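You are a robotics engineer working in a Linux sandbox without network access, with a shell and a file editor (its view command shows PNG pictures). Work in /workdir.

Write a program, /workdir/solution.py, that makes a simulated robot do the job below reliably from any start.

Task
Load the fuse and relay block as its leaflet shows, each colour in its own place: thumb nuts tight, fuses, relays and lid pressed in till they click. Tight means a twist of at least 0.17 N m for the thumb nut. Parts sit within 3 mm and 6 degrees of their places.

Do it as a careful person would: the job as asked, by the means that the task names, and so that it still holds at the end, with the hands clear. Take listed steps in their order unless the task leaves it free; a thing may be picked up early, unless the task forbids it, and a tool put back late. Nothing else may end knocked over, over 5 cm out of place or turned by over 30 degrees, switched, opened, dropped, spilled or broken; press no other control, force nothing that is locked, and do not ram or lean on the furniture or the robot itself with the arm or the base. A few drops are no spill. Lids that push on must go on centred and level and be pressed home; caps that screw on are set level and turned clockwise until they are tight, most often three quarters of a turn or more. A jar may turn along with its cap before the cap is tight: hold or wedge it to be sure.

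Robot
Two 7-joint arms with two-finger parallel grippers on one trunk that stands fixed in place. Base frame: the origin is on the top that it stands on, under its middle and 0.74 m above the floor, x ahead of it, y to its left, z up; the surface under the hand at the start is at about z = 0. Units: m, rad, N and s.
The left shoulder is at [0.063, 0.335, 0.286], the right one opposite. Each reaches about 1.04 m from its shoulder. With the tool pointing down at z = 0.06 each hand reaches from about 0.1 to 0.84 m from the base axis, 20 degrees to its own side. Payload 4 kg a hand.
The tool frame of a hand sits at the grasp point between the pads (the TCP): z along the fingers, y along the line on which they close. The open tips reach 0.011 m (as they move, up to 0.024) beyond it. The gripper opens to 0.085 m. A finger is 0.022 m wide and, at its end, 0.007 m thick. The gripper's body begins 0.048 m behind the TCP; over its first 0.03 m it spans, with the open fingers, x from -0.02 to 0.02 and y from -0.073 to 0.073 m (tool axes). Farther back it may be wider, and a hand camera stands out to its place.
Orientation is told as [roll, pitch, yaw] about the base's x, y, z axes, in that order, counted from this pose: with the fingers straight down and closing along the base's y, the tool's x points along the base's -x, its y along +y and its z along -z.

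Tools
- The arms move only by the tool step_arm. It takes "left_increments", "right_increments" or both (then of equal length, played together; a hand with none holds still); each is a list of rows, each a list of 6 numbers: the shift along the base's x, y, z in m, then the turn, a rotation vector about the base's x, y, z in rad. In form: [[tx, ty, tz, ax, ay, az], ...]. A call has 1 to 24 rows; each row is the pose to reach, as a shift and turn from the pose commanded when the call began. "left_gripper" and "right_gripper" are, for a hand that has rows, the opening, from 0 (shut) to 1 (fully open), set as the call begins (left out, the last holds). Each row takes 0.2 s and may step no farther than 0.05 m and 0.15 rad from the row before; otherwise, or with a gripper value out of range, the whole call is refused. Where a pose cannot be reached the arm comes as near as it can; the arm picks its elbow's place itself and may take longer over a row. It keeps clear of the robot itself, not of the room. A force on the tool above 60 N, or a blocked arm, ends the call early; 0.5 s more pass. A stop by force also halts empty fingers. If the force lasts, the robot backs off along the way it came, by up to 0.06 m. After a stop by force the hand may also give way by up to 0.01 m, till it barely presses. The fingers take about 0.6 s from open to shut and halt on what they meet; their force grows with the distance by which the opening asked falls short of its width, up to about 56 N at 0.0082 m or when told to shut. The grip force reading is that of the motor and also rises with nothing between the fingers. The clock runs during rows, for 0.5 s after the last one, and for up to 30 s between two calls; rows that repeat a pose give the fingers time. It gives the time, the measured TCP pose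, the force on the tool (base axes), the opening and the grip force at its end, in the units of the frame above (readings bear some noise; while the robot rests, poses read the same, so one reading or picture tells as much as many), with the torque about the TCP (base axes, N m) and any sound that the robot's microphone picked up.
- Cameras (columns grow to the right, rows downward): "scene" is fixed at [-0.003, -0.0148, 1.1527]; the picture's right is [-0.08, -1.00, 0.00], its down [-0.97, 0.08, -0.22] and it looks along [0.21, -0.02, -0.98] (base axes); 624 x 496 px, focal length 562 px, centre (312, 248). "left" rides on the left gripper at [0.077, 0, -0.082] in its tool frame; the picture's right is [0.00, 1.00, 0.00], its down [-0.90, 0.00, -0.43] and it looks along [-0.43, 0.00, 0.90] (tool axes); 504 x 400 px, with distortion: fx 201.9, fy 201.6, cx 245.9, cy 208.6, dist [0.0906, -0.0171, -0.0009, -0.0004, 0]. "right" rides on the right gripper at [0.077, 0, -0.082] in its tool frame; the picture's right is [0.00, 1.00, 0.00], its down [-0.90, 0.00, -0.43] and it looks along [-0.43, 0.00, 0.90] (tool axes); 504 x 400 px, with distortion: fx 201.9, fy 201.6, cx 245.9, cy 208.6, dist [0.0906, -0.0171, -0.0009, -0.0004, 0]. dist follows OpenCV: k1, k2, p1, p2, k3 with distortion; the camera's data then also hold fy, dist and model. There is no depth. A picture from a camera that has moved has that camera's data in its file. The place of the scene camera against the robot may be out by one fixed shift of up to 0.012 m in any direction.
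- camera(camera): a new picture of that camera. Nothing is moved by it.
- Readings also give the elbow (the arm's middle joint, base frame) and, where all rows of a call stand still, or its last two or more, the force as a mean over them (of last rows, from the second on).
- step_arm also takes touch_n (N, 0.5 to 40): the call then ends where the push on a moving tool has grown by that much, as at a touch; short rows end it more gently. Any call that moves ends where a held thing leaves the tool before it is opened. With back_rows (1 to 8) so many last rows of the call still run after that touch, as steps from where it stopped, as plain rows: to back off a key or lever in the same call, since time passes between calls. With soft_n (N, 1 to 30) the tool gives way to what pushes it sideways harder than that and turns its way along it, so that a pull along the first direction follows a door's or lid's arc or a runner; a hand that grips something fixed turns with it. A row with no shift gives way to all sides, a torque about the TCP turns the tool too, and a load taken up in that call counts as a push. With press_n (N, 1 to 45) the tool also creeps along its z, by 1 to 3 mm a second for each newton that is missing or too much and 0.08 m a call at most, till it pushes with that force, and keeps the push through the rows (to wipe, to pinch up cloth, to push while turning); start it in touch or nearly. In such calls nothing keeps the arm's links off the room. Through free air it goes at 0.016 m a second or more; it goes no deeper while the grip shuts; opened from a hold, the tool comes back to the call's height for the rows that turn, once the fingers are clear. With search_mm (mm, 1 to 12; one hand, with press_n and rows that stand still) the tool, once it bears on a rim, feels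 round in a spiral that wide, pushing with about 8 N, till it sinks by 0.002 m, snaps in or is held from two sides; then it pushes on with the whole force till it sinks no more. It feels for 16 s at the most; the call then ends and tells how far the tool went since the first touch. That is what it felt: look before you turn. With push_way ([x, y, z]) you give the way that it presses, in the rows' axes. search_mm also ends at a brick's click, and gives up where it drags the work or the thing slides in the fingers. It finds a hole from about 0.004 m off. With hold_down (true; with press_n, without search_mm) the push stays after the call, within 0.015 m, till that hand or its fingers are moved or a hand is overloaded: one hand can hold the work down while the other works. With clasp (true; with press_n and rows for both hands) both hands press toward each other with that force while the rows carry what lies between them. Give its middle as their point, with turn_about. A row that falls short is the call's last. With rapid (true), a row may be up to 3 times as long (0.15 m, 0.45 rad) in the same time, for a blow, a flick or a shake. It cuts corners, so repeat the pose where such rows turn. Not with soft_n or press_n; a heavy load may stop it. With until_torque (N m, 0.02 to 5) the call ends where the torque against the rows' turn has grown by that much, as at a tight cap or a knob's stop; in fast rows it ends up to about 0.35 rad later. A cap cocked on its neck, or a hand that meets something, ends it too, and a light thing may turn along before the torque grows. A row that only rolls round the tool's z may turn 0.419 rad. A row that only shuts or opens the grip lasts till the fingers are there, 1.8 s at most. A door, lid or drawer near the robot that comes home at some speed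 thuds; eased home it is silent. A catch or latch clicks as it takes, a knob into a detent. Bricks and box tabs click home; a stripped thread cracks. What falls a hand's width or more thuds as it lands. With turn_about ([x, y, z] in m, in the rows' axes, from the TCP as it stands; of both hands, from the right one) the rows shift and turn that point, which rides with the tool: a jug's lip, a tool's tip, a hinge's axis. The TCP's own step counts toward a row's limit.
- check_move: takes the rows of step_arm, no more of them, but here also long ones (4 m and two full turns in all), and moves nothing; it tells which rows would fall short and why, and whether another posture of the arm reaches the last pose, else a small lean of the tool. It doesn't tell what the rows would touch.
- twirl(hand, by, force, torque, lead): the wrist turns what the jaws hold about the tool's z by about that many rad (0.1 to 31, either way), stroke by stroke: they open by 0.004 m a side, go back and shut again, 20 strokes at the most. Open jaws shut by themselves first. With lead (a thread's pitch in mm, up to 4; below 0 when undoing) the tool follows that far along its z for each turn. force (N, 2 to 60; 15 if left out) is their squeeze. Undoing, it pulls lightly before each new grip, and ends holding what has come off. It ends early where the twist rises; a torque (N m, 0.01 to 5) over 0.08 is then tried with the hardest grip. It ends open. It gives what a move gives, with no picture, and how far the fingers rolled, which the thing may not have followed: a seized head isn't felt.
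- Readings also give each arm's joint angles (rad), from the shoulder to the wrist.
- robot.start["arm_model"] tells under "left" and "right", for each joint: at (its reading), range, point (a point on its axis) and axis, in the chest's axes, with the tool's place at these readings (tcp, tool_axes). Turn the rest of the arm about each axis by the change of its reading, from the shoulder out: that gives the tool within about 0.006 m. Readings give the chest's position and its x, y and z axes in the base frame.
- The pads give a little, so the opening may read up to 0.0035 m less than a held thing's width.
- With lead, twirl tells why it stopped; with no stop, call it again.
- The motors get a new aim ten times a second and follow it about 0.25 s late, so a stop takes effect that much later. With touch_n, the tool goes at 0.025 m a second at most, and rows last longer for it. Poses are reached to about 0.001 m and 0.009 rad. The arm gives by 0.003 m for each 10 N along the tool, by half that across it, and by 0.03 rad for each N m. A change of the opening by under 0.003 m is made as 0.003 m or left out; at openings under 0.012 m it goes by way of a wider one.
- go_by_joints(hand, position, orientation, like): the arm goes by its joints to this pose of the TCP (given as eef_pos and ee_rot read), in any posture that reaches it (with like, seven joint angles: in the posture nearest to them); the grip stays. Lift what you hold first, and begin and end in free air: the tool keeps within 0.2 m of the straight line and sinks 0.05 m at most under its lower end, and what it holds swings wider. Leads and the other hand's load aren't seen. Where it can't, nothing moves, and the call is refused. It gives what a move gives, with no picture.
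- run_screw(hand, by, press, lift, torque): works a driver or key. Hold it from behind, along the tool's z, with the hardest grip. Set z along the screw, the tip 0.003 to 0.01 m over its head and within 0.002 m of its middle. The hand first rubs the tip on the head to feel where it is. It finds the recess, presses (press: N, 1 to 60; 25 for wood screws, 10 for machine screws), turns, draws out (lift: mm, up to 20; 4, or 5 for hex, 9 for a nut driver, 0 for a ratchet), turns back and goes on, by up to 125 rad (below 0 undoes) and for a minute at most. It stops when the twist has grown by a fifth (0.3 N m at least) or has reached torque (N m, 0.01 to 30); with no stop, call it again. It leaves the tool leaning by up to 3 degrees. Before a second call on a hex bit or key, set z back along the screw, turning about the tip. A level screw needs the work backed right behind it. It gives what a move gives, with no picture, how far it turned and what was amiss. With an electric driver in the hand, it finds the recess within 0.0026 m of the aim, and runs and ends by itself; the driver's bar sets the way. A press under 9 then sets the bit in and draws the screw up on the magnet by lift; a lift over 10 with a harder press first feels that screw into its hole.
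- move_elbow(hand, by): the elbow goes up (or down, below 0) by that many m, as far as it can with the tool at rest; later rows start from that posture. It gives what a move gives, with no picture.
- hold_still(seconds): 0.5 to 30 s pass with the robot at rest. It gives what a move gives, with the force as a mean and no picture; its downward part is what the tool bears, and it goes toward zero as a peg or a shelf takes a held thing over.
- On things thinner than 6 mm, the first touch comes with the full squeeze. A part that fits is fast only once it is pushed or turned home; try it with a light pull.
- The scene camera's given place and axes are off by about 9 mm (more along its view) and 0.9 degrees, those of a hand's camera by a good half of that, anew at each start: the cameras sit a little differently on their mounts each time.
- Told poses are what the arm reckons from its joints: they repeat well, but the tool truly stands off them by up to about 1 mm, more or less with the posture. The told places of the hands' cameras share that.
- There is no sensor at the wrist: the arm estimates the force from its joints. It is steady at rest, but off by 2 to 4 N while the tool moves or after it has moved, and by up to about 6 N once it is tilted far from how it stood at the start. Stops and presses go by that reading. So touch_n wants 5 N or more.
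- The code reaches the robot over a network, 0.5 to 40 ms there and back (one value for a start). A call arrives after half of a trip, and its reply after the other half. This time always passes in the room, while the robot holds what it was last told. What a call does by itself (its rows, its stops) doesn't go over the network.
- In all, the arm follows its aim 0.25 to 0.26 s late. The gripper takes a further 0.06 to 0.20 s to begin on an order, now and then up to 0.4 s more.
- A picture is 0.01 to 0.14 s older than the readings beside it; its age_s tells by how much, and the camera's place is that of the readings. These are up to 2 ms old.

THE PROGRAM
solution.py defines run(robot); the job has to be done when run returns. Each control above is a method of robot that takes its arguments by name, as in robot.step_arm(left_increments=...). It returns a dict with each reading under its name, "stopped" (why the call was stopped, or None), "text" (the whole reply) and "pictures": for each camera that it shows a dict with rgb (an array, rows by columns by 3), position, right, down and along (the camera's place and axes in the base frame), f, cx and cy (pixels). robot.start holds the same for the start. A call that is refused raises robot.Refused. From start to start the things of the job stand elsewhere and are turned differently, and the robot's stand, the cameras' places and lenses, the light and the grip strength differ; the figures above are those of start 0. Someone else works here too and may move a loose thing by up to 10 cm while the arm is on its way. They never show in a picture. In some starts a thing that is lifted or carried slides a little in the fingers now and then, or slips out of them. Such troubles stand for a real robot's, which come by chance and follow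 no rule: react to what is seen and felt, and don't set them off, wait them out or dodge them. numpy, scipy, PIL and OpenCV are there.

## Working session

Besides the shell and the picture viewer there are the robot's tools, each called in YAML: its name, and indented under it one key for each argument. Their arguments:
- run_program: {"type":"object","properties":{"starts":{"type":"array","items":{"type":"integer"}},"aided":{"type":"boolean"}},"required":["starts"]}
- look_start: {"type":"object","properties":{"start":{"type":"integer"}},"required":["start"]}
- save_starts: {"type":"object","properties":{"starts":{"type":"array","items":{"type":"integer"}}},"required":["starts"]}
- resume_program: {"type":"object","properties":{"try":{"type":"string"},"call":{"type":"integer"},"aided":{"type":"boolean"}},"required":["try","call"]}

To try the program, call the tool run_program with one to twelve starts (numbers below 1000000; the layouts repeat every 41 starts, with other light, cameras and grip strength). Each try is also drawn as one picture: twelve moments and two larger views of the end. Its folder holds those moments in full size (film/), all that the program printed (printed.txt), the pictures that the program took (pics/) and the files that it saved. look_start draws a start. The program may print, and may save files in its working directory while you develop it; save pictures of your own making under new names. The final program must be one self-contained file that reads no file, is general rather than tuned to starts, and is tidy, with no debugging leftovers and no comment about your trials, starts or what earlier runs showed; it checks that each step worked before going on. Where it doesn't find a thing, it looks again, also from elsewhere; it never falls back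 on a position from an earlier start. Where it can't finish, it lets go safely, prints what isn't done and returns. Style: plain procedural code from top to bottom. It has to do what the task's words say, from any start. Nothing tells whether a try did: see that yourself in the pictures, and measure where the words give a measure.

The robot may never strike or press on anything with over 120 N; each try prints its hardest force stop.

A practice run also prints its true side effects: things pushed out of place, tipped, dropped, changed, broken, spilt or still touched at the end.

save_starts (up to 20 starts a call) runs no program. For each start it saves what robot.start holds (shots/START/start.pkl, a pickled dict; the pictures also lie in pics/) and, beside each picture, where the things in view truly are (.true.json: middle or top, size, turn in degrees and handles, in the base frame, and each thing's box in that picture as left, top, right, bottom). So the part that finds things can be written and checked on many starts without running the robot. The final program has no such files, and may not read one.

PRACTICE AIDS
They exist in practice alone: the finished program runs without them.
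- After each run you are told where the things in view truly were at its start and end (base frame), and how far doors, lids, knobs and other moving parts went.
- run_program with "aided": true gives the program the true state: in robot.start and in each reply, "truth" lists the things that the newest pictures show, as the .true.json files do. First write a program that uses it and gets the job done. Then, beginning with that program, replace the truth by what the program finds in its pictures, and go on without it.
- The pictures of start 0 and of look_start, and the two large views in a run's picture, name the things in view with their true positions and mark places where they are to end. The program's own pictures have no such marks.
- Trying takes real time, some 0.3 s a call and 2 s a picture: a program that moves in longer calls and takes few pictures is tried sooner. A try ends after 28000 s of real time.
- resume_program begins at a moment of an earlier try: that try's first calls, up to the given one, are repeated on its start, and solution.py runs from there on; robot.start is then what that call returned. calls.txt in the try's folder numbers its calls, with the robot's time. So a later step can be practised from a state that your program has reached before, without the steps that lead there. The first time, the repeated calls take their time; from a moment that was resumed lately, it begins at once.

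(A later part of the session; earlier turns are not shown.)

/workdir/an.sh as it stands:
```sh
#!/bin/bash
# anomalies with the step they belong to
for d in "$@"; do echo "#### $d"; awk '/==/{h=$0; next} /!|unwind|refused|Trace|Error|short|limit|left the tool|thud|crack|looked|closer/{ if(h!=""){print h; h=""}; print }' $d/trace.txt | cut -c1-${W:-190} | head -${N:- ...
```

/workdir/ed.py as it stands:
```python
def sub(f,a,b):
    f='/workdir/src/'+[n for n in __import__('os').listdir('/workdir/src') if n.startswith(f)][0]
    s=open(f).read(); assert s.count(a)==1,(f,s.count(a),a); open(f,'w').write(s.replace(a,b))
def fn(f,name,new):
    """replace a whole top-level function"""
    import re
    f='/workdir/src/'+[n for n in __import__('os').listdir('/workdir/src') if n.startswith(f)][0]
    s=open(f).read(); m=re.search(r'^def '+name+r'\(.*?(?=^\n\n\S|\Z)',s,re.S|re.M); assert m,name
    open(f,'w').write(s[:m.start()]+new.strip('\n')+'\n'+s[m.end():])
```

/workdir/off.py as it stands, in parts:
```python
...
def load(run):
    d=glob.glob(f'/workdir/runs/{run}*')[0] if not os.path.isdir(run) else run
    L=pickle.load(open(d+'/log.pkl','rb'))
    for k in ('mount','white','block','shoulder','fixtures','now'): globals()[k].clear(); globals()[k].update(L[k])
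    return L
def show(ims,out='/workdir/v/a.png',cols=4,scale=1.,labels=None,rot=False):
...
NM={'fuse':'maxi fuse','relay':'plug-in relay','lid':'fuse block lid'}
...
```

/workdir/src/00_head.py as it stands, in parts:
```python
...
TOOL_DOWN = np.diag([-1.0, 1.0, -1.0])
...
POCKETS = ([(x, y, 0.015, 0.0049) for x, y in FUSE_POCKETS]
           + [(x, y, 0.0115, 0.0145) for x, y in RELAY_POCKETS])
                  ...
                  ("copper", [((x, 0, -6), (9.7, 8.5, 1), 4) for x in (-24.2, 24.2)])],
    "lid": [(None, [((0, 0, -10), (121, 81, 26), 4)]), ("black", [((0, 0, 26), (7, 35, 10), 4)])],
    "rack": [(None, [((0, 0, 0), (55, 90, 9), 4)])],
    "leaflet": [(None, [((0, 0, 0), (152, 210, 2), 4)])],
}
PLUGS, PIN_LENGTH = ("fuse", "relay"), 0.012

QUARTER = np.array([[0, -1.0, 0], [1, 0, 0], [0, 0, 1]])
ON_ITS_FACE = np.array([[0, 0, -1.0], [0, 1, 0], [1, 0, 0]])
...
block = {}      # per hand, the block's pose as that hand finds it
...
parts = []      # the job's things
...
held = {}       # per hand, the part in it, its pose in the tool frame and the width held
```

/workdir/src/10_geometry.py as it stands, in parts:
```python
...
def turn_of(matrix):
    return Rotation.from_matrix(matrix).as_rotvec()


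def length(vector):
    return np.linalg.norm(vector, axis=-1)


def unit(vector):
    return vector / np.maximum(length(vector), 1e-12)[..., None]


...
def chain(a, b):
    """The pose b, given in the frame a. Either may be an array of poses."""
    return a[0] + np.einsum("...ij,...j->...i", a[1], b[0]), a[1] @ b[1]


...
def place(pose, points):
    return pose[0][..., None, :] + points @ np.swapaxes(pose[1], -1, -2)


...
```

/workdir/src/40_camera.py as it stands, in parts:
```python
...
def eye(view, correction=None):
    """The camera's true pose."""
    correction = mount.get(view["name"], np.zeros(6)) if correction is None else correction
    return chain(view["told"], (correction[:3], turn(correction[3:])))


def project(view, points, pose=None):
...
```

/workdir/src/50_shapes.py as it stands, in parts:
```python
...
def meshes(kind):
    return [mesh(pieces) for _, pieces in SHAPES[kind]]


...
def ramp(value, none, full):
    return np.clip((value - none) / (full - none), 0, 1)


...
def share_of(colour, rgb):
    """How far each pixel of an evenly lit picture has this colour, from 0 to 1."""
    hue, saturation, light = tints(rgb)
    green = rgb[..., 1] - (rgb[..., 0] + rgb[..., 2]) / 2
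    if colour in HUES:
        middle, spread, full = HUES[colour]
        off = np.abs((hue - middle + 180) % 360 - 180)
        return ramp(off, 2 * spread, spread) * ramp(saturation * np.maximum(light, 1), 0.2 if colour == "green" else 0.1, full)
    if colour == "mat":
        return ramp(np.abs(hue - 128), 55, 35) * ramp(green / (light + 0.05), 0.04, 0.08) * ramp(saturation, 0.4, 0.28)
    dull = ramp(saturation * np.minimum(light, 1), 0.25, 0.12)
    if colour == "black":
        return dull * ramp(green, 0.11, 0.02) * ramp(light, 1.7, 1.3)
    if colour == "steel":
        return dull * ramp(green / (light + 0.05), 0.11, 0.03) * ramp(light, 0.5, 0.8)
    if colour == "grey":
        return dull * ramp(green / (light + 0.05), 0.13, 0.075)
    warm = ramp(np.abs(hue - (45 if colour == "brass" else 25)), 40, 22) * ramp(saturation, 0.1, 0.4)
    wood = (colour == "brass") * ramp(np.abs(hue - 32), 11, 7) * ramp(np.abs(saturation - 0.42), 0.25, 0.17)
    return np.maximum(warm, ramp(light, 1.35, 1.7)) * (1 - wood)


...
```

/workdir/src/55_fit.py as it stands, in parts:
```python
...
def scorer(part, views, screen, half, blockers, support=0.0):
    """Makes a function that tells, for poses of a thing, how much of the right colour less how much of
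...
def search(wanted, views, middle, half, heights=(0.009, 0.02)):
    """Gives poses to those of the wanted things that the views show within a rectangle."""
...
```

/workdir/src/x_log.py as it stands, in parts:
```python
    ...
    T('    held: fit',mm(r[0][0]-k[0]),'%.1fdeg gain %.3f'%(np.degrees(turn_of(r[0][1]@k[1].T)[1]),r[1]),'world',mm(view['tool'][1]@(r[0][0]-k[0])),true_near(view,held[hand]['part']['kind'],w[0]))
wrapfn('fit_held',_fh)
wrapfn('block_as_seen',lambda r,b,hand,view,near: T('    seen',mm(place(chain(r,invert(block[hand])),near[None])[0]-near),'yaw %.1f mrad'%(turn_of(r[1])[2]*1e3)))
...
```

```bash
cd /workdir && awk '/\[791 c278\]/,/\[1090 c464\]/' runs/019_start7/trace.txt | cut -c1-175; echo; awk '/\[971 c407\]/,/\[1343 c624\]/' runs/019_start2/trace.txt | cut -c1-175; grep -A12 "thumb nut \[52.4, 26" runs/019_start2/trace.txt | cut -c1-175
```

```text
[791 c278] == red fuse [-5.0, 45.0]
[791 c278]   take right stage [563.2, -246.5, 4.5] up[1.0, 0.0, 0.0] v2.4 w29 gap8 tilt0
[807 c284]     refit [0.2, -1.2, 0.0] 1.1deg fill 0.87 true-bel [-0.4, 1.7, 0.5] tilt 90 yaw -47.0
[821 c294]     refit [-0.4, 0.4, 0.0] 0.7deg fill 0.88 true-bel [0.9, 1.8, 0.5] tilt 90 yaw 90.0
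[821 c294]     set down True [499.5, -279.2, 4.5] [-0.4, 0.4, 0.0]
[821 c294]   take right direct [499.1, -278.8, 4.5] up[1.0, 0.0, 0.0] v0.6 w29 gap8 tilt60
[824 c297]     refit [0.4, 0.2, 0.0] 0.2deg fill 0.90 true-bel [0.5, 1.6, 0.5] tilt 90 yaw 90.0
[839 c305]     held: fit [1.3, -0.0, -0.5] -2.0deg gain 0.045 world [-0.0, -1.4, -0.2] true-bel [-0.2, -0.3, -1.2] tilt 1 yaw -90.0
[839 c305]     seen [0.2, 0.5, 0.1] yaw -2.1 mrad
[845 c308]     in [0.0, -0.3, 2.7]
[853 c314]   !lost red fuse [319.6, 204.5, 42.1] True
[895 c337]   closer [320.8, 188.9, 49.0] up[1.0, 0.0, 0.0] true-bel [0.2, 1.1, 0.0] tilt 90 yaw 89.0
[895 c337]   looked for red fuse [320.8, 188.9, 49.0] up[1.0, 0.0, 0.0] None true-bel [0.2, 1.1, 0.0] tilt 90 yaw 89.0
[895 c337]   take right direct [320.8, 188.9, 49.0] up[1.0, 0.0, 0.0] v-1.0 w29 gap8 tilt60
[901 c340]     refit [-0.8, -0.2, 0.0] 0.6deg fill 0.81 true-bel [1.0, 1.3, 0.0] tilt 90 yaw 89.0
[909 c346]       step p [318.5, 172.1, 123.9] F [1.7, -1.0, -0.1] w 0.0 | stopped in row 8 (right hand): the held thing left the tool
[909 c346]    !travel failed right [0.319, 0.185, 0.115] stopped in row 8 (right hand): the held thing left the tool; the commanded pose is now the measured one [0.18, 0.95, -
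[909 c346]   !lost red fuse [318.5, 172.1, 123.9] True
[944 c368]   closer [278.3, 137.7, 49.0] up[1.0, 0.0, 0.0] true-bel [2.7, -11.7, 0.0] tilt 90 yaw -105.0
[944 c368]   looked for red fuse [278.3, 137.7, 49.0] up[1.0, 0.0, 0.0] None true-bel [2.7, -11.7, 0.0] tilt 90 yaw -105.0
[944 c368]   take left direct [278.3, 137.7, 49.0] up[1.0, 0.0, 0.0] v-1.0 w29 gap8 tilt60
[956 c374]     refit [1.0, 2.2, 0.0] 6.2deg fill 0.60 true-bel [1.7, -13.9, 0.0] tilt 90 yaw -105.0
[969 c382]     held: fit [2.9, 0.0, -6.6] -2.1deg gain 0.058 world [0.0, -0.8, 7.2] true-bel [1.0, 0.5, 13.5] tilt 174 yaw 91.0
[969 c382]     seen [2.3, 0.1, 0.6] yaw 10.6 mrad
[975 c385]     in [0.0, -0.1, -0.9]
[981 c390]       step p [319.5, 205.3, 94.2] F [0.6, -1.7, 0.3] w 0.0 | stopped in row 8 (left hand): TOUCH
[982 c391]       step p [320.6, 204.9, 94.5] F [-2.3, -1.7, 0.0] w 0.0 | stopped in row 2 (left hand): the force on the tool passed its limit at 60 N (the readings are from af
[982 c391]   !push failed from 11.3 to 11.6 F [-2.3, -1.7, 0.0] drift [1.1, -0.4] 0.004
[996 c398]       step p [320.9, 204.2, 94.4] F [0.4, 0.5, 1.6] w 0.0 | stopped in row 10 (right hand): TOUCH
[1009 c404]   !push failed from 11.5 to 6.7 F [-2.0, -4.4, 50.8] drift [-0.7, 1.0] 0.039
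[1027 c416]   !lost red fuse [320.3, 204.2, 42.6] True
[1090 c464]       step p [247.5, -493.4, 242.6] F [1.3, 0.7, 0.6] w 85.3 | heard: thud, thud, thud, thud

[971 c407] == blue fuse [-51.0, 17.0]
[971 c407]   take right stage [110.6, 69.0, 4.5] up[1.0, 0.0, 0.0] v1.8 w29 gap8 tilt15
[984 c413]     refit [-1.4, -1.0, 0.0] 0.3deg fill 0.82 true-bel [1.7, 2.1, 0.5] tilt 90 yaw 42.0
[1000 c423]     refit [-0.5, -2.2, 0.0] 0.7deg fill 0.64 true-bel [1.5, 0.5, 0.5] tilt 90 yaw -60.0
[1000 c423]     set down True [455.0, 219.6, 4.5] [-0.5, -2.2, 0.0]
[1000 c423]   take left direct [454.5, 217.5, 4.5] up[1.0, 0.0, 0.0] v0.5 w29 gap8 tilt60
[1013 c429]     refit [1.6, 0.4, 0.0] 0.5deg fill 0.88 true-bel [-0.1, 0.2, 0.5] tilt 90 yaw -60.0
[1025 c436]     held: fit [-0.9, 0.0, -1.5] -18.0deg gain 0.116 world [-0.0, 0.0, 1.7] true-bel [0.6, 0.4, 0.5] tilt 1 yaw -90.0
[1025 c436]     seen [-0.4, 0.5, -0.2] yaw 2.6 mrad
[1032 c439]       step p [274.8, 58.8, 77.1] F [1.3, 0.5, 3.8] w 29.2 | stopped in row 13 (left hand): TOUCH
[1032 c439]     in [1.0, 0.4, 1.8]
[1038 c444]       step p [274.6, 76.8, 82.0] F [0.8, -0.9, 2.7] w 0.0 | stopped in row 11 (left hand): TOUCH
[1052 c450]   !push failed from -0.1 to -14.2 F [-0.7, 2.7, 53.2] drift [-0.3, -6.0] 0.029
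[1069 c460]   !lost blue fuse [273.8, 77.0, 41.8] True
[1200 c540]   closer [272.6, 82.8, 52.4] up[0.9, 0.0, 0.44] true-bel [0.4, 2.2, -2.4] tilt 48 yaw -90.0
[1200 c540]   looked for blue fuse [272.6, 82.8, 52.4] up[0.9, 0.0, 0.44] None true-bel [0.4, 2.2, -2.4] tilt 48 yaw -90.0
[1200 c540]   take right direct [272.6, 82.8, 52.4] up[0.9, 0.0, 0.44] v-0.1 w29 gap8 tilt34
[1205 c543]     refit [1.0, 0.5, 0.0] 2.0deg fill 0.26 true-bel [-0.7, 1.7, -2.4] tilt 48 yaw -90.0
[1212 c547]       step p [272.2, 102.1, 114.9] F [-1.4, -0.3, -2.0] w 29.6 | heard: pop
[1215 c550]     held: fit [-9.6, -0.0, 5.6] -5.3deg gain 0.468 world [0.1, -5.5, -9.7] true-bel [-0.6, 2.8, -0.4] tilt 19 yaw -91.0
[1215 c550]     seen [-3.0, 0.3, -0.7] yaw 43.0 mrad
[1220 c553]       step p [270.1, 63.9, 88.0] F [-1.0, 1.5, 1.9] w 29.6 | stopped in row 7 (right hand): TOUCH
[1234 c554]       step p [260.3, 59.9, 81.7] F [-0.4, -4.2, 12.3] w 29.2 | the right tool went since the first touch: [-0.0098, -0.0039, -0.006]
[1234 c554]   !not in [-10.6, -4.2, 6.5]
[1236 c556]   !put aside
[1245 c560]       step p [145.3, 44.2, 50.9] F [-1.8, 0.1, 1.5] w 29.2 | stopped in row 9 (right hand): TOUCH
[1248 c562]   !lost blue fuse [135.2, 59.3, 7.9] False
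[1248 c562]     set down True [135.2, 59.3, 7.9] None
[1278 c582]   closer [133.5, 57.2, 4.5] up[1.0, 0.0, 0.0] true-bel [1.5, 0.8, 0.5] tilt 76 yaw 144.0
[1278 c582]   looked for blue fuse [133.5, 57.2, 4.5] up[1.0, 0.0, 0.0] None true-bel [1.5, 0.8, 0.5] tilt 76 yaw 144.0
[1278 c582]   take left direct [133.5, 57.2, 4.5] up[1.0, 0.0, 0.0] v-1.9 w29 gap8 tilt45
[1292 c588]     refit [0.5, 1.0, 0.0] 2.7deg fill 0.88 true-bel [1.1, -0.2, 0.5] tilt 76 yaw 144.0
[1304 c595]     held: fit [-0.5, -0.0, -1.6] 2.9deg gain 0.073 world [-0.0, -0.8, 1.5] true-bel [-0.6, -0.1, 0.5] tilt 4 yaw -90.0
[1304 c595]     seen [0.3, 0.4, -0.3] yaw 0.0 mrad
[1310 c598]     in [0.2, -0.8, 2.0]
[1318 c604]   !lost blue fuse [274.5, 76.9, 41.7] True
[1343 c624]   closer [275.1, 61.8, 49.0] up[1.0, 0.0, 0.0] true-bel [-1.1, 0.2, 0.0] tilt 90 yaw 92.0
[406 c159] == red thumb nut [52.4, 26.0]
[406 c159]   take left direct [450.5, 308.9, 12.5] up[0.0, 0.0, 1.0] v2.3 w25 gap8 tilt0
[417 c164]     refit [-0.0, -0.0, 0.0] 0.0deg fill 0.64 true-bel [-0.5, -0.9, 0.5] tilt 0 yaw -1.0
[428 c171]     held: fit [-3.1, -0.0, 5.6] 4.2deg gain 0.045 world [3.1, -0.0, -5.6] true-bel [-1.1, 0.2, 0.4] tilt 1 yaw -81.0
[428 c171]     seen [0.2, -0.0, -0.3] yaw 1.2 mrad
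[433 c174]     in [0.3, 0.1, 0.6]
[574 c177]     tight True p [377.5, 86.1, 88.7] F [0.6, -1.4, -1.2] w 35.5 | fingers rolled: 2.688 strokes: 4 stopped: the twist at the wrist rose to the torque asked for
[576 c179] == green fuse [-5.0, 101.0]
[576 c179]   take left direct [453.1, -98.5, 4.5] up[1.0, 0.0, 0.0] v-0.6 w29 gap8 tilt45
[583 c183]     refit [-0.2, 0.0, 0.0] 0.7deg fill 0.92 true-bel [0.0, 0.5, 0.5] tilt 90 yaw 39.0
[595 c190]     held: fit [-0.8, -0.0, 2.5] 4.7deg gain 0.045 world [0.0, 2.4, -1.2] true-bel [0.0, -0.4, -1.6] tilt 0 yaw -90.0
[595 c190]     seen [-0.4, 1.2, -0.3] yaw 0.5 mrad
[601 c193]       step p [320.1, 140.0, 73.7] F [1.5, 2.7, 1.1] w 29.2 | stopped in row 13 (left hand): TOUCH
```

```bash
cd /workdir
N=30 W=165 ./an.sh runs/019_start{0,3,17,1} | grep -v "unwind\|looked for"; grep -h cpu runs/019*/trace.txt
```

```text
#### runs/019_start0
[975 c391] == green fuse [-51.0, 73.0]
[1053 c435] == yellow fuse [-51.0, 45.0]
[1066 c445]   closer [286.9, -231.2, 12.8] up[0.85, 0.01, -0.52] true-bel [0.1, 0.2, -0.8] tilt 117 yaw -17.0
[1066 c445]   !nudge yellow fuse [286.9, -231.2, 12.8] up[0.85, 0.01, -0.52] ('left', [255.2, -231.2, 36.2], [0.0, 0.0, -1.0], [104.0, 0.0, 0.0])
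[1086 c452]   !lost yellow fuse [391.1, -231.0, 12.4] True
[1119 c472]   closer [292.1, -231.8, 4.5] up[1.0, 0.0, 0.0] true-bel [0.9, 0.8, 2.5] tilt 99 yaw -12.0
[1119 c472]   !nudge yellow fuse [292.1, -231.8, 4.5] up[1.0, 0.0, 0.0] ('left', [270.6, -245.0, 28.9], [-0.08, 0.29, -0.96], [37.7, 10.1, 0.0])
[1135 c478]   !lost yellow fuse [329.3, -220.9, 3.6] True
[1166 c498]   closer [322.9, -227.9, 4.5] up[1.0, 0.0, 0.0] true-bel [0.1, 0.9, 0.5] tilt 90 yaw 176.0
#### runs/019_start3
[231 c143] == red thumb nut [52.4, 77.0]
[490 c185] == red thumb nut [52.4, 26.0]
[496 c188]     short right [0.185, 0.382, 0.036] [1.32, 0.66, 0.33, 0.18, -0.19, -2.4] right hand would fall short: row 19 (row 19: joint 4 at its end (1 is at the s
[496 c189]     short right [0.185, 0.382, 0.036] [1.32, 0.66, 0.33, 0.18, -0.19, -2.4] right hand would fall short: row 20, 21, 22, 23, 24 (row 20: joint 7 at its en
[496 c189]    !travel failed right [0.185, 0.382, 0.076] None [-0.81, 0.24, -0.02, 1.5, 0.0, 1.4, -0.0]
[496 c189]   !take failed
[740 c226] == green fuse [-5.0, 101.0]
[804 c263]   !lost green fuse [320.0, 260.9, 41.5] True
[838 c284]   closer [319.9, 230.8, 49.0] up[1.0, 0.0, 0.0] true-bel [0.1, 12.2, 2.0] tilt 113 yaw 90.0
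[890 c311]   !push failed from -1.1 to -5.9 F [-2.7, 2.8, 55.1] drift [-0.9, 3.8] 0.069
[908 c321]   !lost green fuse [319.0, 261.3, 41.6] True
[940 c342]   closer [320.1, 249.7, 49.0] up[1.0, 0.0, 0.0] true-bel [-1.1, 0.3, 0.0] tilt 94 yaw 90.0
[978 c364]   !lost green fuse [319.1, 261.2, 41.7] True
[997 c382]   closer [224.6, 340.3, 17.0] up[0.0, 0.0, -1.0] true-bel [1.4, 0.7, 0.0] tilt 180 yaw 93.0
[1003 c385]   !lost green fuse [224.6, 340.3, 17.0] False
[1003 c385]   !take failed
[1106 c463]   closer [226.6, 340.9, 17.0] up[0.0, 0.0, -1.0] true-bel [-0.6, 0.1, 0.0] tilt 180 yaw 93.0
[1680 c783] == black relay [49.0, -39.7]
[1703 c795]     short left [0.39, 0.121, 0.078] [-0.36, 0.59, 0.3, -0.28, 0.73, 0.37] left hand would fall short: row 16 (row 16: joint 6 at its end (1 is at the sho
[1703 c795]    !travel failed left [0.39, 0.121, 0.118] None [1.13, 1.06, 0.23, 1.24, 0.87, 0.67, -1.79]
[1703 c795]   !put aside
[1805 c860] == purple relay [0.0, -39.7]
#### runs/019_start17
[854 c315] == red fuse [-51.0, 101.0]
[864 c325]   closer [326.4, -86.2, 11.3] up[0.92, -0.04, -0.38] true-bel [0.6, 0.2, -1.3] tilt 111 yaw -86.0
[1043 c435] == blue fuse [-51.0, 17.0]
[1043 c436]     short left [0.451, -0.062, 0.025] [-0.79, 0.55, 0.33, -0.0, 0.0, 0.81] left hand would fall short: row 18, 19, 20, 21, 22, 23, 24 (row 18: joint 7 at
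[1165 c503] == purple relay [49.0, -89.7]
[1184 c514]     short right [0.355, -0.03, 0.075] [1.32, 0.31, 0.29, -0.76, -0.19, -1.33] right hand would fall short: row 7, 23 (row 7: joint 6 at its end (1 is at 
[1184 c514]    !travel failed right [0.355, -0.03, 0.115] None [1.17, 1.0, -0.35, 1.45, 0.28, 1.53, -0.15]
[1184 c514]   !put aside
#### runs/019_start1
[741 c248] == red fuse [-5.0, 45.0]
[755 c258]   closer [372.3, -430.4, 4.5] up[1.0, 0.0, 0.0] true-bel [0.7, -1.6, 0.5] tilt 90 yaw 92.0
[872 c322] == red fuse [-51.0, 101.0]
[883 c331]   closer [223.6, 15.2, 4.5] up[1.0, 0.0, 0.0] true-bel [-0.6, -0.2, 0.5] tilt 90 yaw 59.0
[883 c331]   !nudge red fuse [223.6, 15.2, 4.5] up[1.0, 0.0, 0.0] ('right', [216.4, -20.8, 28.9], [0.3, -0.0, -0.96], [0.0, 104.0, 0.0])
[913 c340]   !lost red fuse [224.3, 119.6, 5.1] True
[940 c359]   closer [223.7, 110.3, 4.5] up[1.0, 0.0, 0.0] true-bel [0.3, -0.3, 0.5] tilt 90 yaw 69.0
[1063 c435] == yellow fuse [-51.0, 45.0]
[1320 c612]   closer [159.6, -89.3, 4.5] up[1.0, 0.0, 0.0] true-bel [0.4, 0.3, 0.5] tilt 90 yaw 176.0
[1462 c700] == purple relay [49.0, -89.7]
[1474 c709]   closer [361.2, -185.5, 11.0] up[1.0, 0.0, 0.0] true-bel [0.8, -1.5, 0.0] tilt 90 yaw 45.0
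[1834 c886] == grey lid [0.0, 0.0]
[1876 c903]   !not in [1.6, -0.2, 10.1]
[1878 c904]   !put aside
[1792 c841] cpu 88.6439
[1935 c935] cpu 99.7658
[1529 c715] cpu 73.3234
[2339 c1310] cpu 132.8195
[2084 c1022] cpu 94.4014
[2887 c1677] cpu 192.1618
```

```bash
cd /workdir && for s in 0 3 17 1; do grep -A22 "== grey lid" runs/019_start$s/trace.txt | cut -c1-170; done | head -50; grep -h "push from" runs/019*/trace.txt | awk '{print $5,$7,$11,$13,$14,$15}' | tr -d '[],' | sort -k3 -n | awk 'NR%5==0' | tr '\n' ';'
```

```text
[1749 c818] == grey lid [0.0, 0.0]
[1749 c818]   take left direct [438.0, 311.5, 36.0] up[0.0, 0.0, 1.0] v3.0 w14 gap8 tilt0
[1753 c821]     refit [-1.5, -0.8, 0.0] 1.3deg fill 0.74 
[1775 c832]     in [0.4, -0.0, 0.8]
[1780 c834]     push from 2.0 to 0.5 F [-1.7, -0.2, 19.4] drift [-0.3, 0.8] 0.009
[1792 c841] cpu 88.6439
[2046 c999] == grey lid [0.0, 0.0]
[2046 c999]   take left direct [444.9, 511.4, 36.0] up[0.0, 0.0, 1.0] v3.0 w14 gap8 tilt0
[2050 c1002]     refit [-1.6, -0.3, 0.0] 0.3deg fill 0.75 
[2066 c1012]     in [-0.3, -0.1, -0.3]
[2076 c1016]     push from 0.9 to -0.6 F [-1.4, -1.5, 35.2] drift [-0.5, 0.1] 0.012
[2084 c1022] cpu 94.4014
[1490 c691] == grey lid [0.0, 0.0]
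[1490 c691]   take left direct [344.3, 445.2, 36.0] up[0.0, 0.0, 1.0] v3.0 w14 gap8 tilt0
[1496 c696]     refit [-3.6, 0.4, 0.0] 0.8deg fill 0.76 
[1513 c706]     in [0.3, -0.3, 0.5]
[1521 c709]     push from 1.7 to 0.3 F [-0.9, 0.4, 27.7] drift [-0.2, 0.2] 0.008
[1529 c715] cpu 73.3234
[1834 c886] == grey lid [0.0, 0.0]
[1834 c886]   take left direct [391.7, 233.5, 36.0] up[0.0, 0.0, 1.0] v3.0 w14 gap8 tilt0
[1841 c891]     refit [-1.9, -1.3, 0.0] 0.4deg fill 0.77 
[1862 c902]       step p [325.9, -39.5, 127.2] F [0.9, -0.6, -1.9] w 14.1 | stopped in row 5 (left hand): TOUCH
[1876 c903]       step p [326.4, -40.2, 127.1] F [0.9, 1.6, -0.4] w 14.1 | the left tool went since the first touch: [0.0005, -0.0004, 0.0003] stopped in row 2 (left hand
[1876 c903]   !not in [1.6, -0.2, 10.1]
[1878 c904]   !put aside
[1890 c908]       step p [372.8, 280.4, 89.2] F [-2.0, -0.4, -2.1] w 14.1 | stopped in row 13 (left hand): TOUCH
[1892 c911]     refit [2.2, -0.4, 0.0] 0.2deg fill 0.79 
[1892 c911]     set down True [372.4, 280.0, 36.0] [2.2, -0.4, 0.0]
[1892 c911]   take left direct [374.6, 279.6, 36.0] up[0.0, 0.0, 1.0] v3.0 w14 gap8 tilt0
[1898 c915]     refit [-0.4, 1.4, 0.0] 0.4deg fill 0.76 
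[1918 c926]     in [-0.1, -0.3, 0.7]
[1925 c929]     push from 1.9 to 0.7 F [1.6, 1.2, 30.4] drift [0.6, 0.3] 0.006
[1935 c935] cpu 99.7658
5.0 0.3 15.0 0.2 0.3 0.005;5.8 0.4 16.2 1.2 0.1 0.022;5.7 -1.2 21.6 0.6 -0.2 0.004;8.0 1.0 22.5 0.0 -0.1 0.011;8.3 -0.3 23.1 0.2 -0.4 0.016;7.8 -0.8 23.7 0.4 1.7 0.027;5.7 0.3 23.9 0.4 -0.3 0.012;9.5 0.3 24.1 1.6 1.4 0.013;6.1 0.1 24.8 0.2 1.1 0.021;9.0 0.9 30.4 -0.1 0.5 0.011;6.6 1.5 31.7 -0.4 -1.0 0.013;0.9 -0.6 35.2 -0.5 0.1 0.012;8.3 0.9 39.5 -0.3 4.0 0.022;6.1 1.2 40.2 0.6 0.6 0.006;
```

```bash
cd /workdir && grep "c903\]       step" runs/019_start1/trace.txt | cut -c150-420; cat > t21.py <<'E'
from off import *
L=load('019_start1')
vs=[v for v in L['views'] if v['tag']=='set_in']
kind=lambda v:list(v['state']['held'].values())[0]['part']['kind']
lid=[v for v in vs if kind(v)=='lid']
tk=[v for v in L['views'] if v['tag']=='take' and v['time']>1834]
o=[next(v for v in vs if kind(v)==k) for k in ('main fuse','thumb nut','fuse','relay')]
show([v['rgb'] for v in [tk[0],lid[0]]+o],cols=3,scale=.8)
E
python3 t21.py
```

```text
d in row 2 (left hand): it sank and bears again, or is held from two sidesTraceback (most recent call last):
  File "/workdir/t21.py", line 8, in <module>
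    show([v['rgb'] for v in [tk[0],lid[0]]+o],cols=3,scale=.8)
                             ~~^^^
IndexError: list index out of range
```

View /workdir/v/a.png

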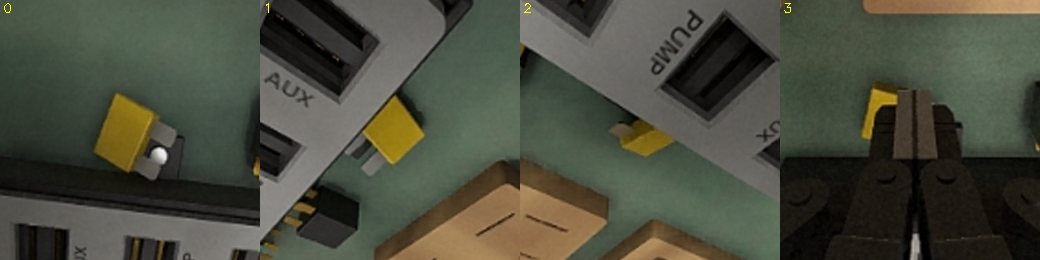

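```bash
cd /workdir && sed -i "s|d=glob.glob(f'/workdir/runs/{run}\*')\[0\]|d=sorted(glob.glob(f'/workdir/runs/{run}*'))[0]|" off.py && python3 t21.py
```

```text
(no output)
```

View /workdir/v/a.png

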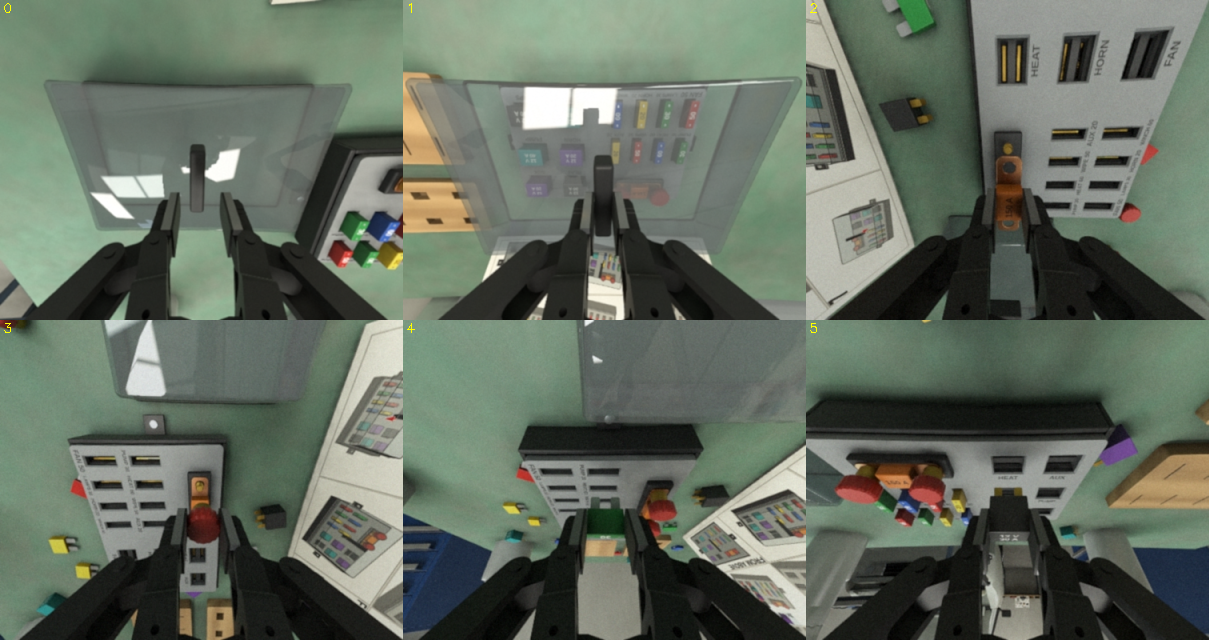

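```bash
cd /workdir && cat > hs.py <<'E'
import re,sys,numpy as np
for d in sys.argv[1:]:
    cur='';rows=[];out=[]
    for l in open(d+'/trace.txt'):
        if '==' in l: cur=l.split('==')[1].split('[')[0].strip()
        m=re.search(r'held: .*true-bel \[(.*?)\] tilt (\S+) yaw (\S+)',l)
        if m:
            e=np.array(eval(m[1])); rows.append(e)
            if np.abs(e).max()>2.4 or float(m[2])>3: out.append((l.split(']')[0]+']',cur,e.tolist(),m[2]))
    rows=np.array(rows); print(d,len(rows),'median',np.median(rows,0).round(1),'mad',(1.5*np.median(abs(rows-np.median(rows,0)),0)).round(1))
    for o in out: print('   ',*o)
E
python3 hs.py runs/019_start*; grep -h "left the tool" runs/019*/trace.txt | cut -c1-100
```

```text
runs/019_start0 17 median [-0.1 -0.1  0.6] mad [0.8 0.6 0.6]
    [1714 c798] black relay [0.3, -0.0, 2.6] 0
runs/019_start1 17 median [ 0.2 -0.1  0. ] mad [0.5 0.3 1.2]
    [460 c178] red thumb nut [-0.1, 50.4, -46.5] 0
    [773 c269] red fuse [-0.3, -0.3, 0.0] 5
    [855 c311] yellow fuse [0.2, -0.8, -3.1] 1
    [1558 c758] purple relay [-2.9, 0.5, 1.8] 2
runs/019_start17 17 median [ 0.2 -0.1  0.3] mad [0.4 0.5 0.9]
    [238 c151] red thumb nut [-305.2, 102.6, -100.3] 0
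runs/019_start2 16 median [-0.3  0.   0.4] mad [0.4 0.6 0.8]
    [222 c150] red thumb nut [74.0, 171.3, -100.8] 0
    [676 c237] red fuse [0.8, -2.2, 3.2] 0
    [1215 c550] blue fuse [-0.6, 2.8, -0.4] 19
    [1304 c595] blue fuse [-0.6, -0.1, 0.5] 4
    [1577 c766] blue fuse [-0.4, 0.1, 10.8] 178
runs/019_start3 20 median [ 0.  -0.2  0.6] mad [0.5 0.4 1. ]
    [864 c297] green fuse [-0.0, -1.7, 12.5] 157
    [965 c355] green fuse [-0.2, -1.8, 1.6] 4
runs/019_start7 9 median [ 0.8 -0.3 -0.1] mad [0.3 1.2 1.4]
    [468 c190] red thumb nut [1.6, 49.4, -46.4] 0
    [969 c382] red fuse [1.0, 0.5, 13.5] 174
[909 c346]       step p [318.5, 172.1, 123.9] F [1.7, -1.0, -0.1] w 0.0 | stopped in row 8 (right ha
[909 c346]    !travel failed right [0.319, 0.185, 0.115] stopped in row 8 (right hand): the held thi
```

```bash
cd /workdir && cat > /tmp/e4.py <<'E'
import sys; sys.path.insert(0,'/workdir')
from ed import *
fn('80','fit_held','''
def slide_in_hand(hand, view):
    """How far the held thing has slid between the pads, as a shift in the tool frame. The hand's camera
    shows this along one line: the long axis of a fuse or relay, and across the fingers for the rest."""
    part, tool = held[hand]["part"], view["tool"]
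    pose = chain(tool, held[hand]["pose"])
    way = pose[1][:, 2] if part["kind"] in PLUGS else tool[1][:, 0]
    middle = tool[0] + 0.018 * tool[1][:, 2]
    toward = unit(eye(view)[0] - middle)
    screen = middle, np.array([np.cross(tool[1][:, 1], toward), tool[1][:, 1], toward]).T
    shifts = np.outer(np.arange(-40, 41) * 0.00025, way)
    score = scorer(HANDLE if part["kind"] == "lid" else part, [view], screen, 0.05, [], -1)
    right, area = score((pose[0] + shifts, np.repeat([pose[1]], len(shifts), 0)))
    return shifts[np.argmax(right / area[40] - 2 * length(shifts))] @ tool[1]
''')
sub('00','''    "rack": [(None''','''    "handle": [(None, [((0, 0, 26), (7, 35, 10), 4)])],
    "rack": [(None''')
sub('00','''PLUGS, PIN_LENGTH = ("fuse", "relay"), 0.012
''','''PLUGS, PIN_LENGTH = ("fuse", "relay"), 0.012
HANDLE = {"kind": "handle", "colour": "dark"}
''')
sub('00','''("black", [((0, 0, 26), (7, 35, 10), 4)])],''','''("dark", [((0, 0, 26), (7, 35, 10), 4)])],''')
sub('50','''    if colour == "steel":''','''    if colour == "dark":
        return ramp(light, 0.75, 0.5)
    if colour == "steel":''')
E
python3 /tmp/e4.py; cat > t24.py <<'E'
from off import *
res={}
for run in sys.argv[1:]:
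    L=load(run)
    for v in L['views']:
        if v['tag']!='set_in': continue
        held.clear(); held.update(v['state']['held']); parts[:]=v['state']['parts']; h=v['name']; k=held[h]['part']['kind']
        v.pop('free',None)
        s=slide_in_hand(h,v); pose=chain(v['tool'],held[h]['pose'])
        c=[t for t in v['truth'] if t['name']==NM.get(k,k) and length(pose[0]-t['centre'])<.02]
        way=pose[1][:,2] if k in PLUGS else v['tool'][1][:,0]
        res.setdefault(k,[]).append((1e3*(v['tool'][1]@s)@way,1e3*(c[0]['centre']-pose[0])@way if c else np.nan))
for k,r in res.items():
    r=np.array(r); d=r[:,0]-r[:,1]; print(k,len(r),'err median %.2f mad %.2f | raw mad %.2f'%(np.nanmedian(d),1.5*np.nanmedian(abs(d-np.nanmedian(d))),1.5*np.nanmedian(abs(r[:,1]-np.nanmedian(r[:,1])))))
    print('  ',' '.join('%.1f/%.1f'%tuple(x) for x in r if k not in PLUGS or abs(x).max()>1.9))
E
python3 t24.py runs/019_start*
```

```text
main fuse 6 err median 1.91 mad 1.47 | raw mad 1.10
   4.2/1.0 -0.8/-1.3 0.7/-0.4 0.5/-1.1 3.5/0.4 2.5/0.2
thumb nut 12 err median -0.37 mad 0.70 | raw mad 0.65
   -2.3/-1.7 0.2/0.3 0.3/-0.1 -1.0/nan -0.2/nan 0.0/0.2 0.0/nan 0.3/1.1 0.8/2.3 1.0/0.9 -1.0/0.8 0.0/nan
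fuse 54 err median 0.42 mad 0.64 | raw mad 0.87
   -2.7/-3.1 -4.5/3.2 10.0/-0.4 -0.5/10.8 -1.7/12.5 4.7/13.5
relay 24 err median -0.48 mad 1.59 | raw mad 0.75
   0.7/2.1 8.0/2.6 2.7/1.8 2.0/1.2 3.3/0.1
lid 5 err median nan mad nan | raw mad nan
   1.0/nan 2.3/nan -2.5/nan -2.3/nan -1.2/nan/workdir/t24.py:14: RuntimeWarning: All-NaN slice encountered
  r=np.array(r); d=r[:,0]-r[:,1]; print(k,len(r),'err median %.2f mad %.2f | raw mad %.2f'%(np.nanmedian(d),1.5*np.nanmedian(abs(d-np.nanmedian(d))),1.5*np.nanmedian(abs(r[:,1]-np.nanmedian(r[:,1])))))
```

```bash
cd /workdir && cat > t21.py <<'E'
from off import *
ims=[]
for run in ('019_start1','019_start0','019_start3'):
    L=load(run)
    for v in L['views']:
        if v['tag']=='set_in' and list(v['state']['held'].values())[0]['part']['kind']=='lid':
            h=v['name']; pose=chain(v['tool'],v['state']['held'][h]['pose'])
            im=cv2.resize(v['rgb'],None,fx=2,fy=2,interpolation=cv2.INTER_CUBIC)
            for pts,edges,_ in meshes('lid'):
                for a,b in edges:
                    q=project(v,place(pose,np.linspace(pts[a],pts[b],12)))*2+.5
                    for x,y in q: cv2.circle(im,(int(x),int(y)),1,(255,0,0),-1)
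            for x,y,hx,hy in POCKETS:
                q=project(v,place(block[h],np.array([[x,y,.0585 if hy<.01 else .065]])))[0]*2+.5; cv2.circle(im,(int(q[0]),int(q[1])),2,(255,255,0),-1)
            ims.append(im[160:640]); print(run,v['time'],h,v['tool'][0],turn_of(v['tool'][1]@TOOL_DOWN),np.round(v['q'],2))
show(ims[:4],cols=2,scale=.8)
E
python3 t21.py
```

```text
019_start1 1855.6 left [ 0.32 -0.04  0.18] [-0.   -0.    0.01] [ 0.26  0.83 -1.24  1.66  0.82  1.27  1.46]
019_start1 1910.8 left [ 0.32 -0.04  0.18] [-0.    0.01 -3.13] [ 0.59  0.55 -0.55  1.66  0.32  1.03 -1.25]
019_start0 1767.7 left [ 0.27 -0.09  0.18] [-0.01  0.   -0.01] [ 0.49  0.76 -1.06  1.6   0.7   1.2   1.46]
019_start3 2059.6 left [0.32 0.16 0.18] [ 0.   -0.01 -3.13] [ 0.26  0.22 -0.35  2.11  0.09  0.83 -0.68]
```

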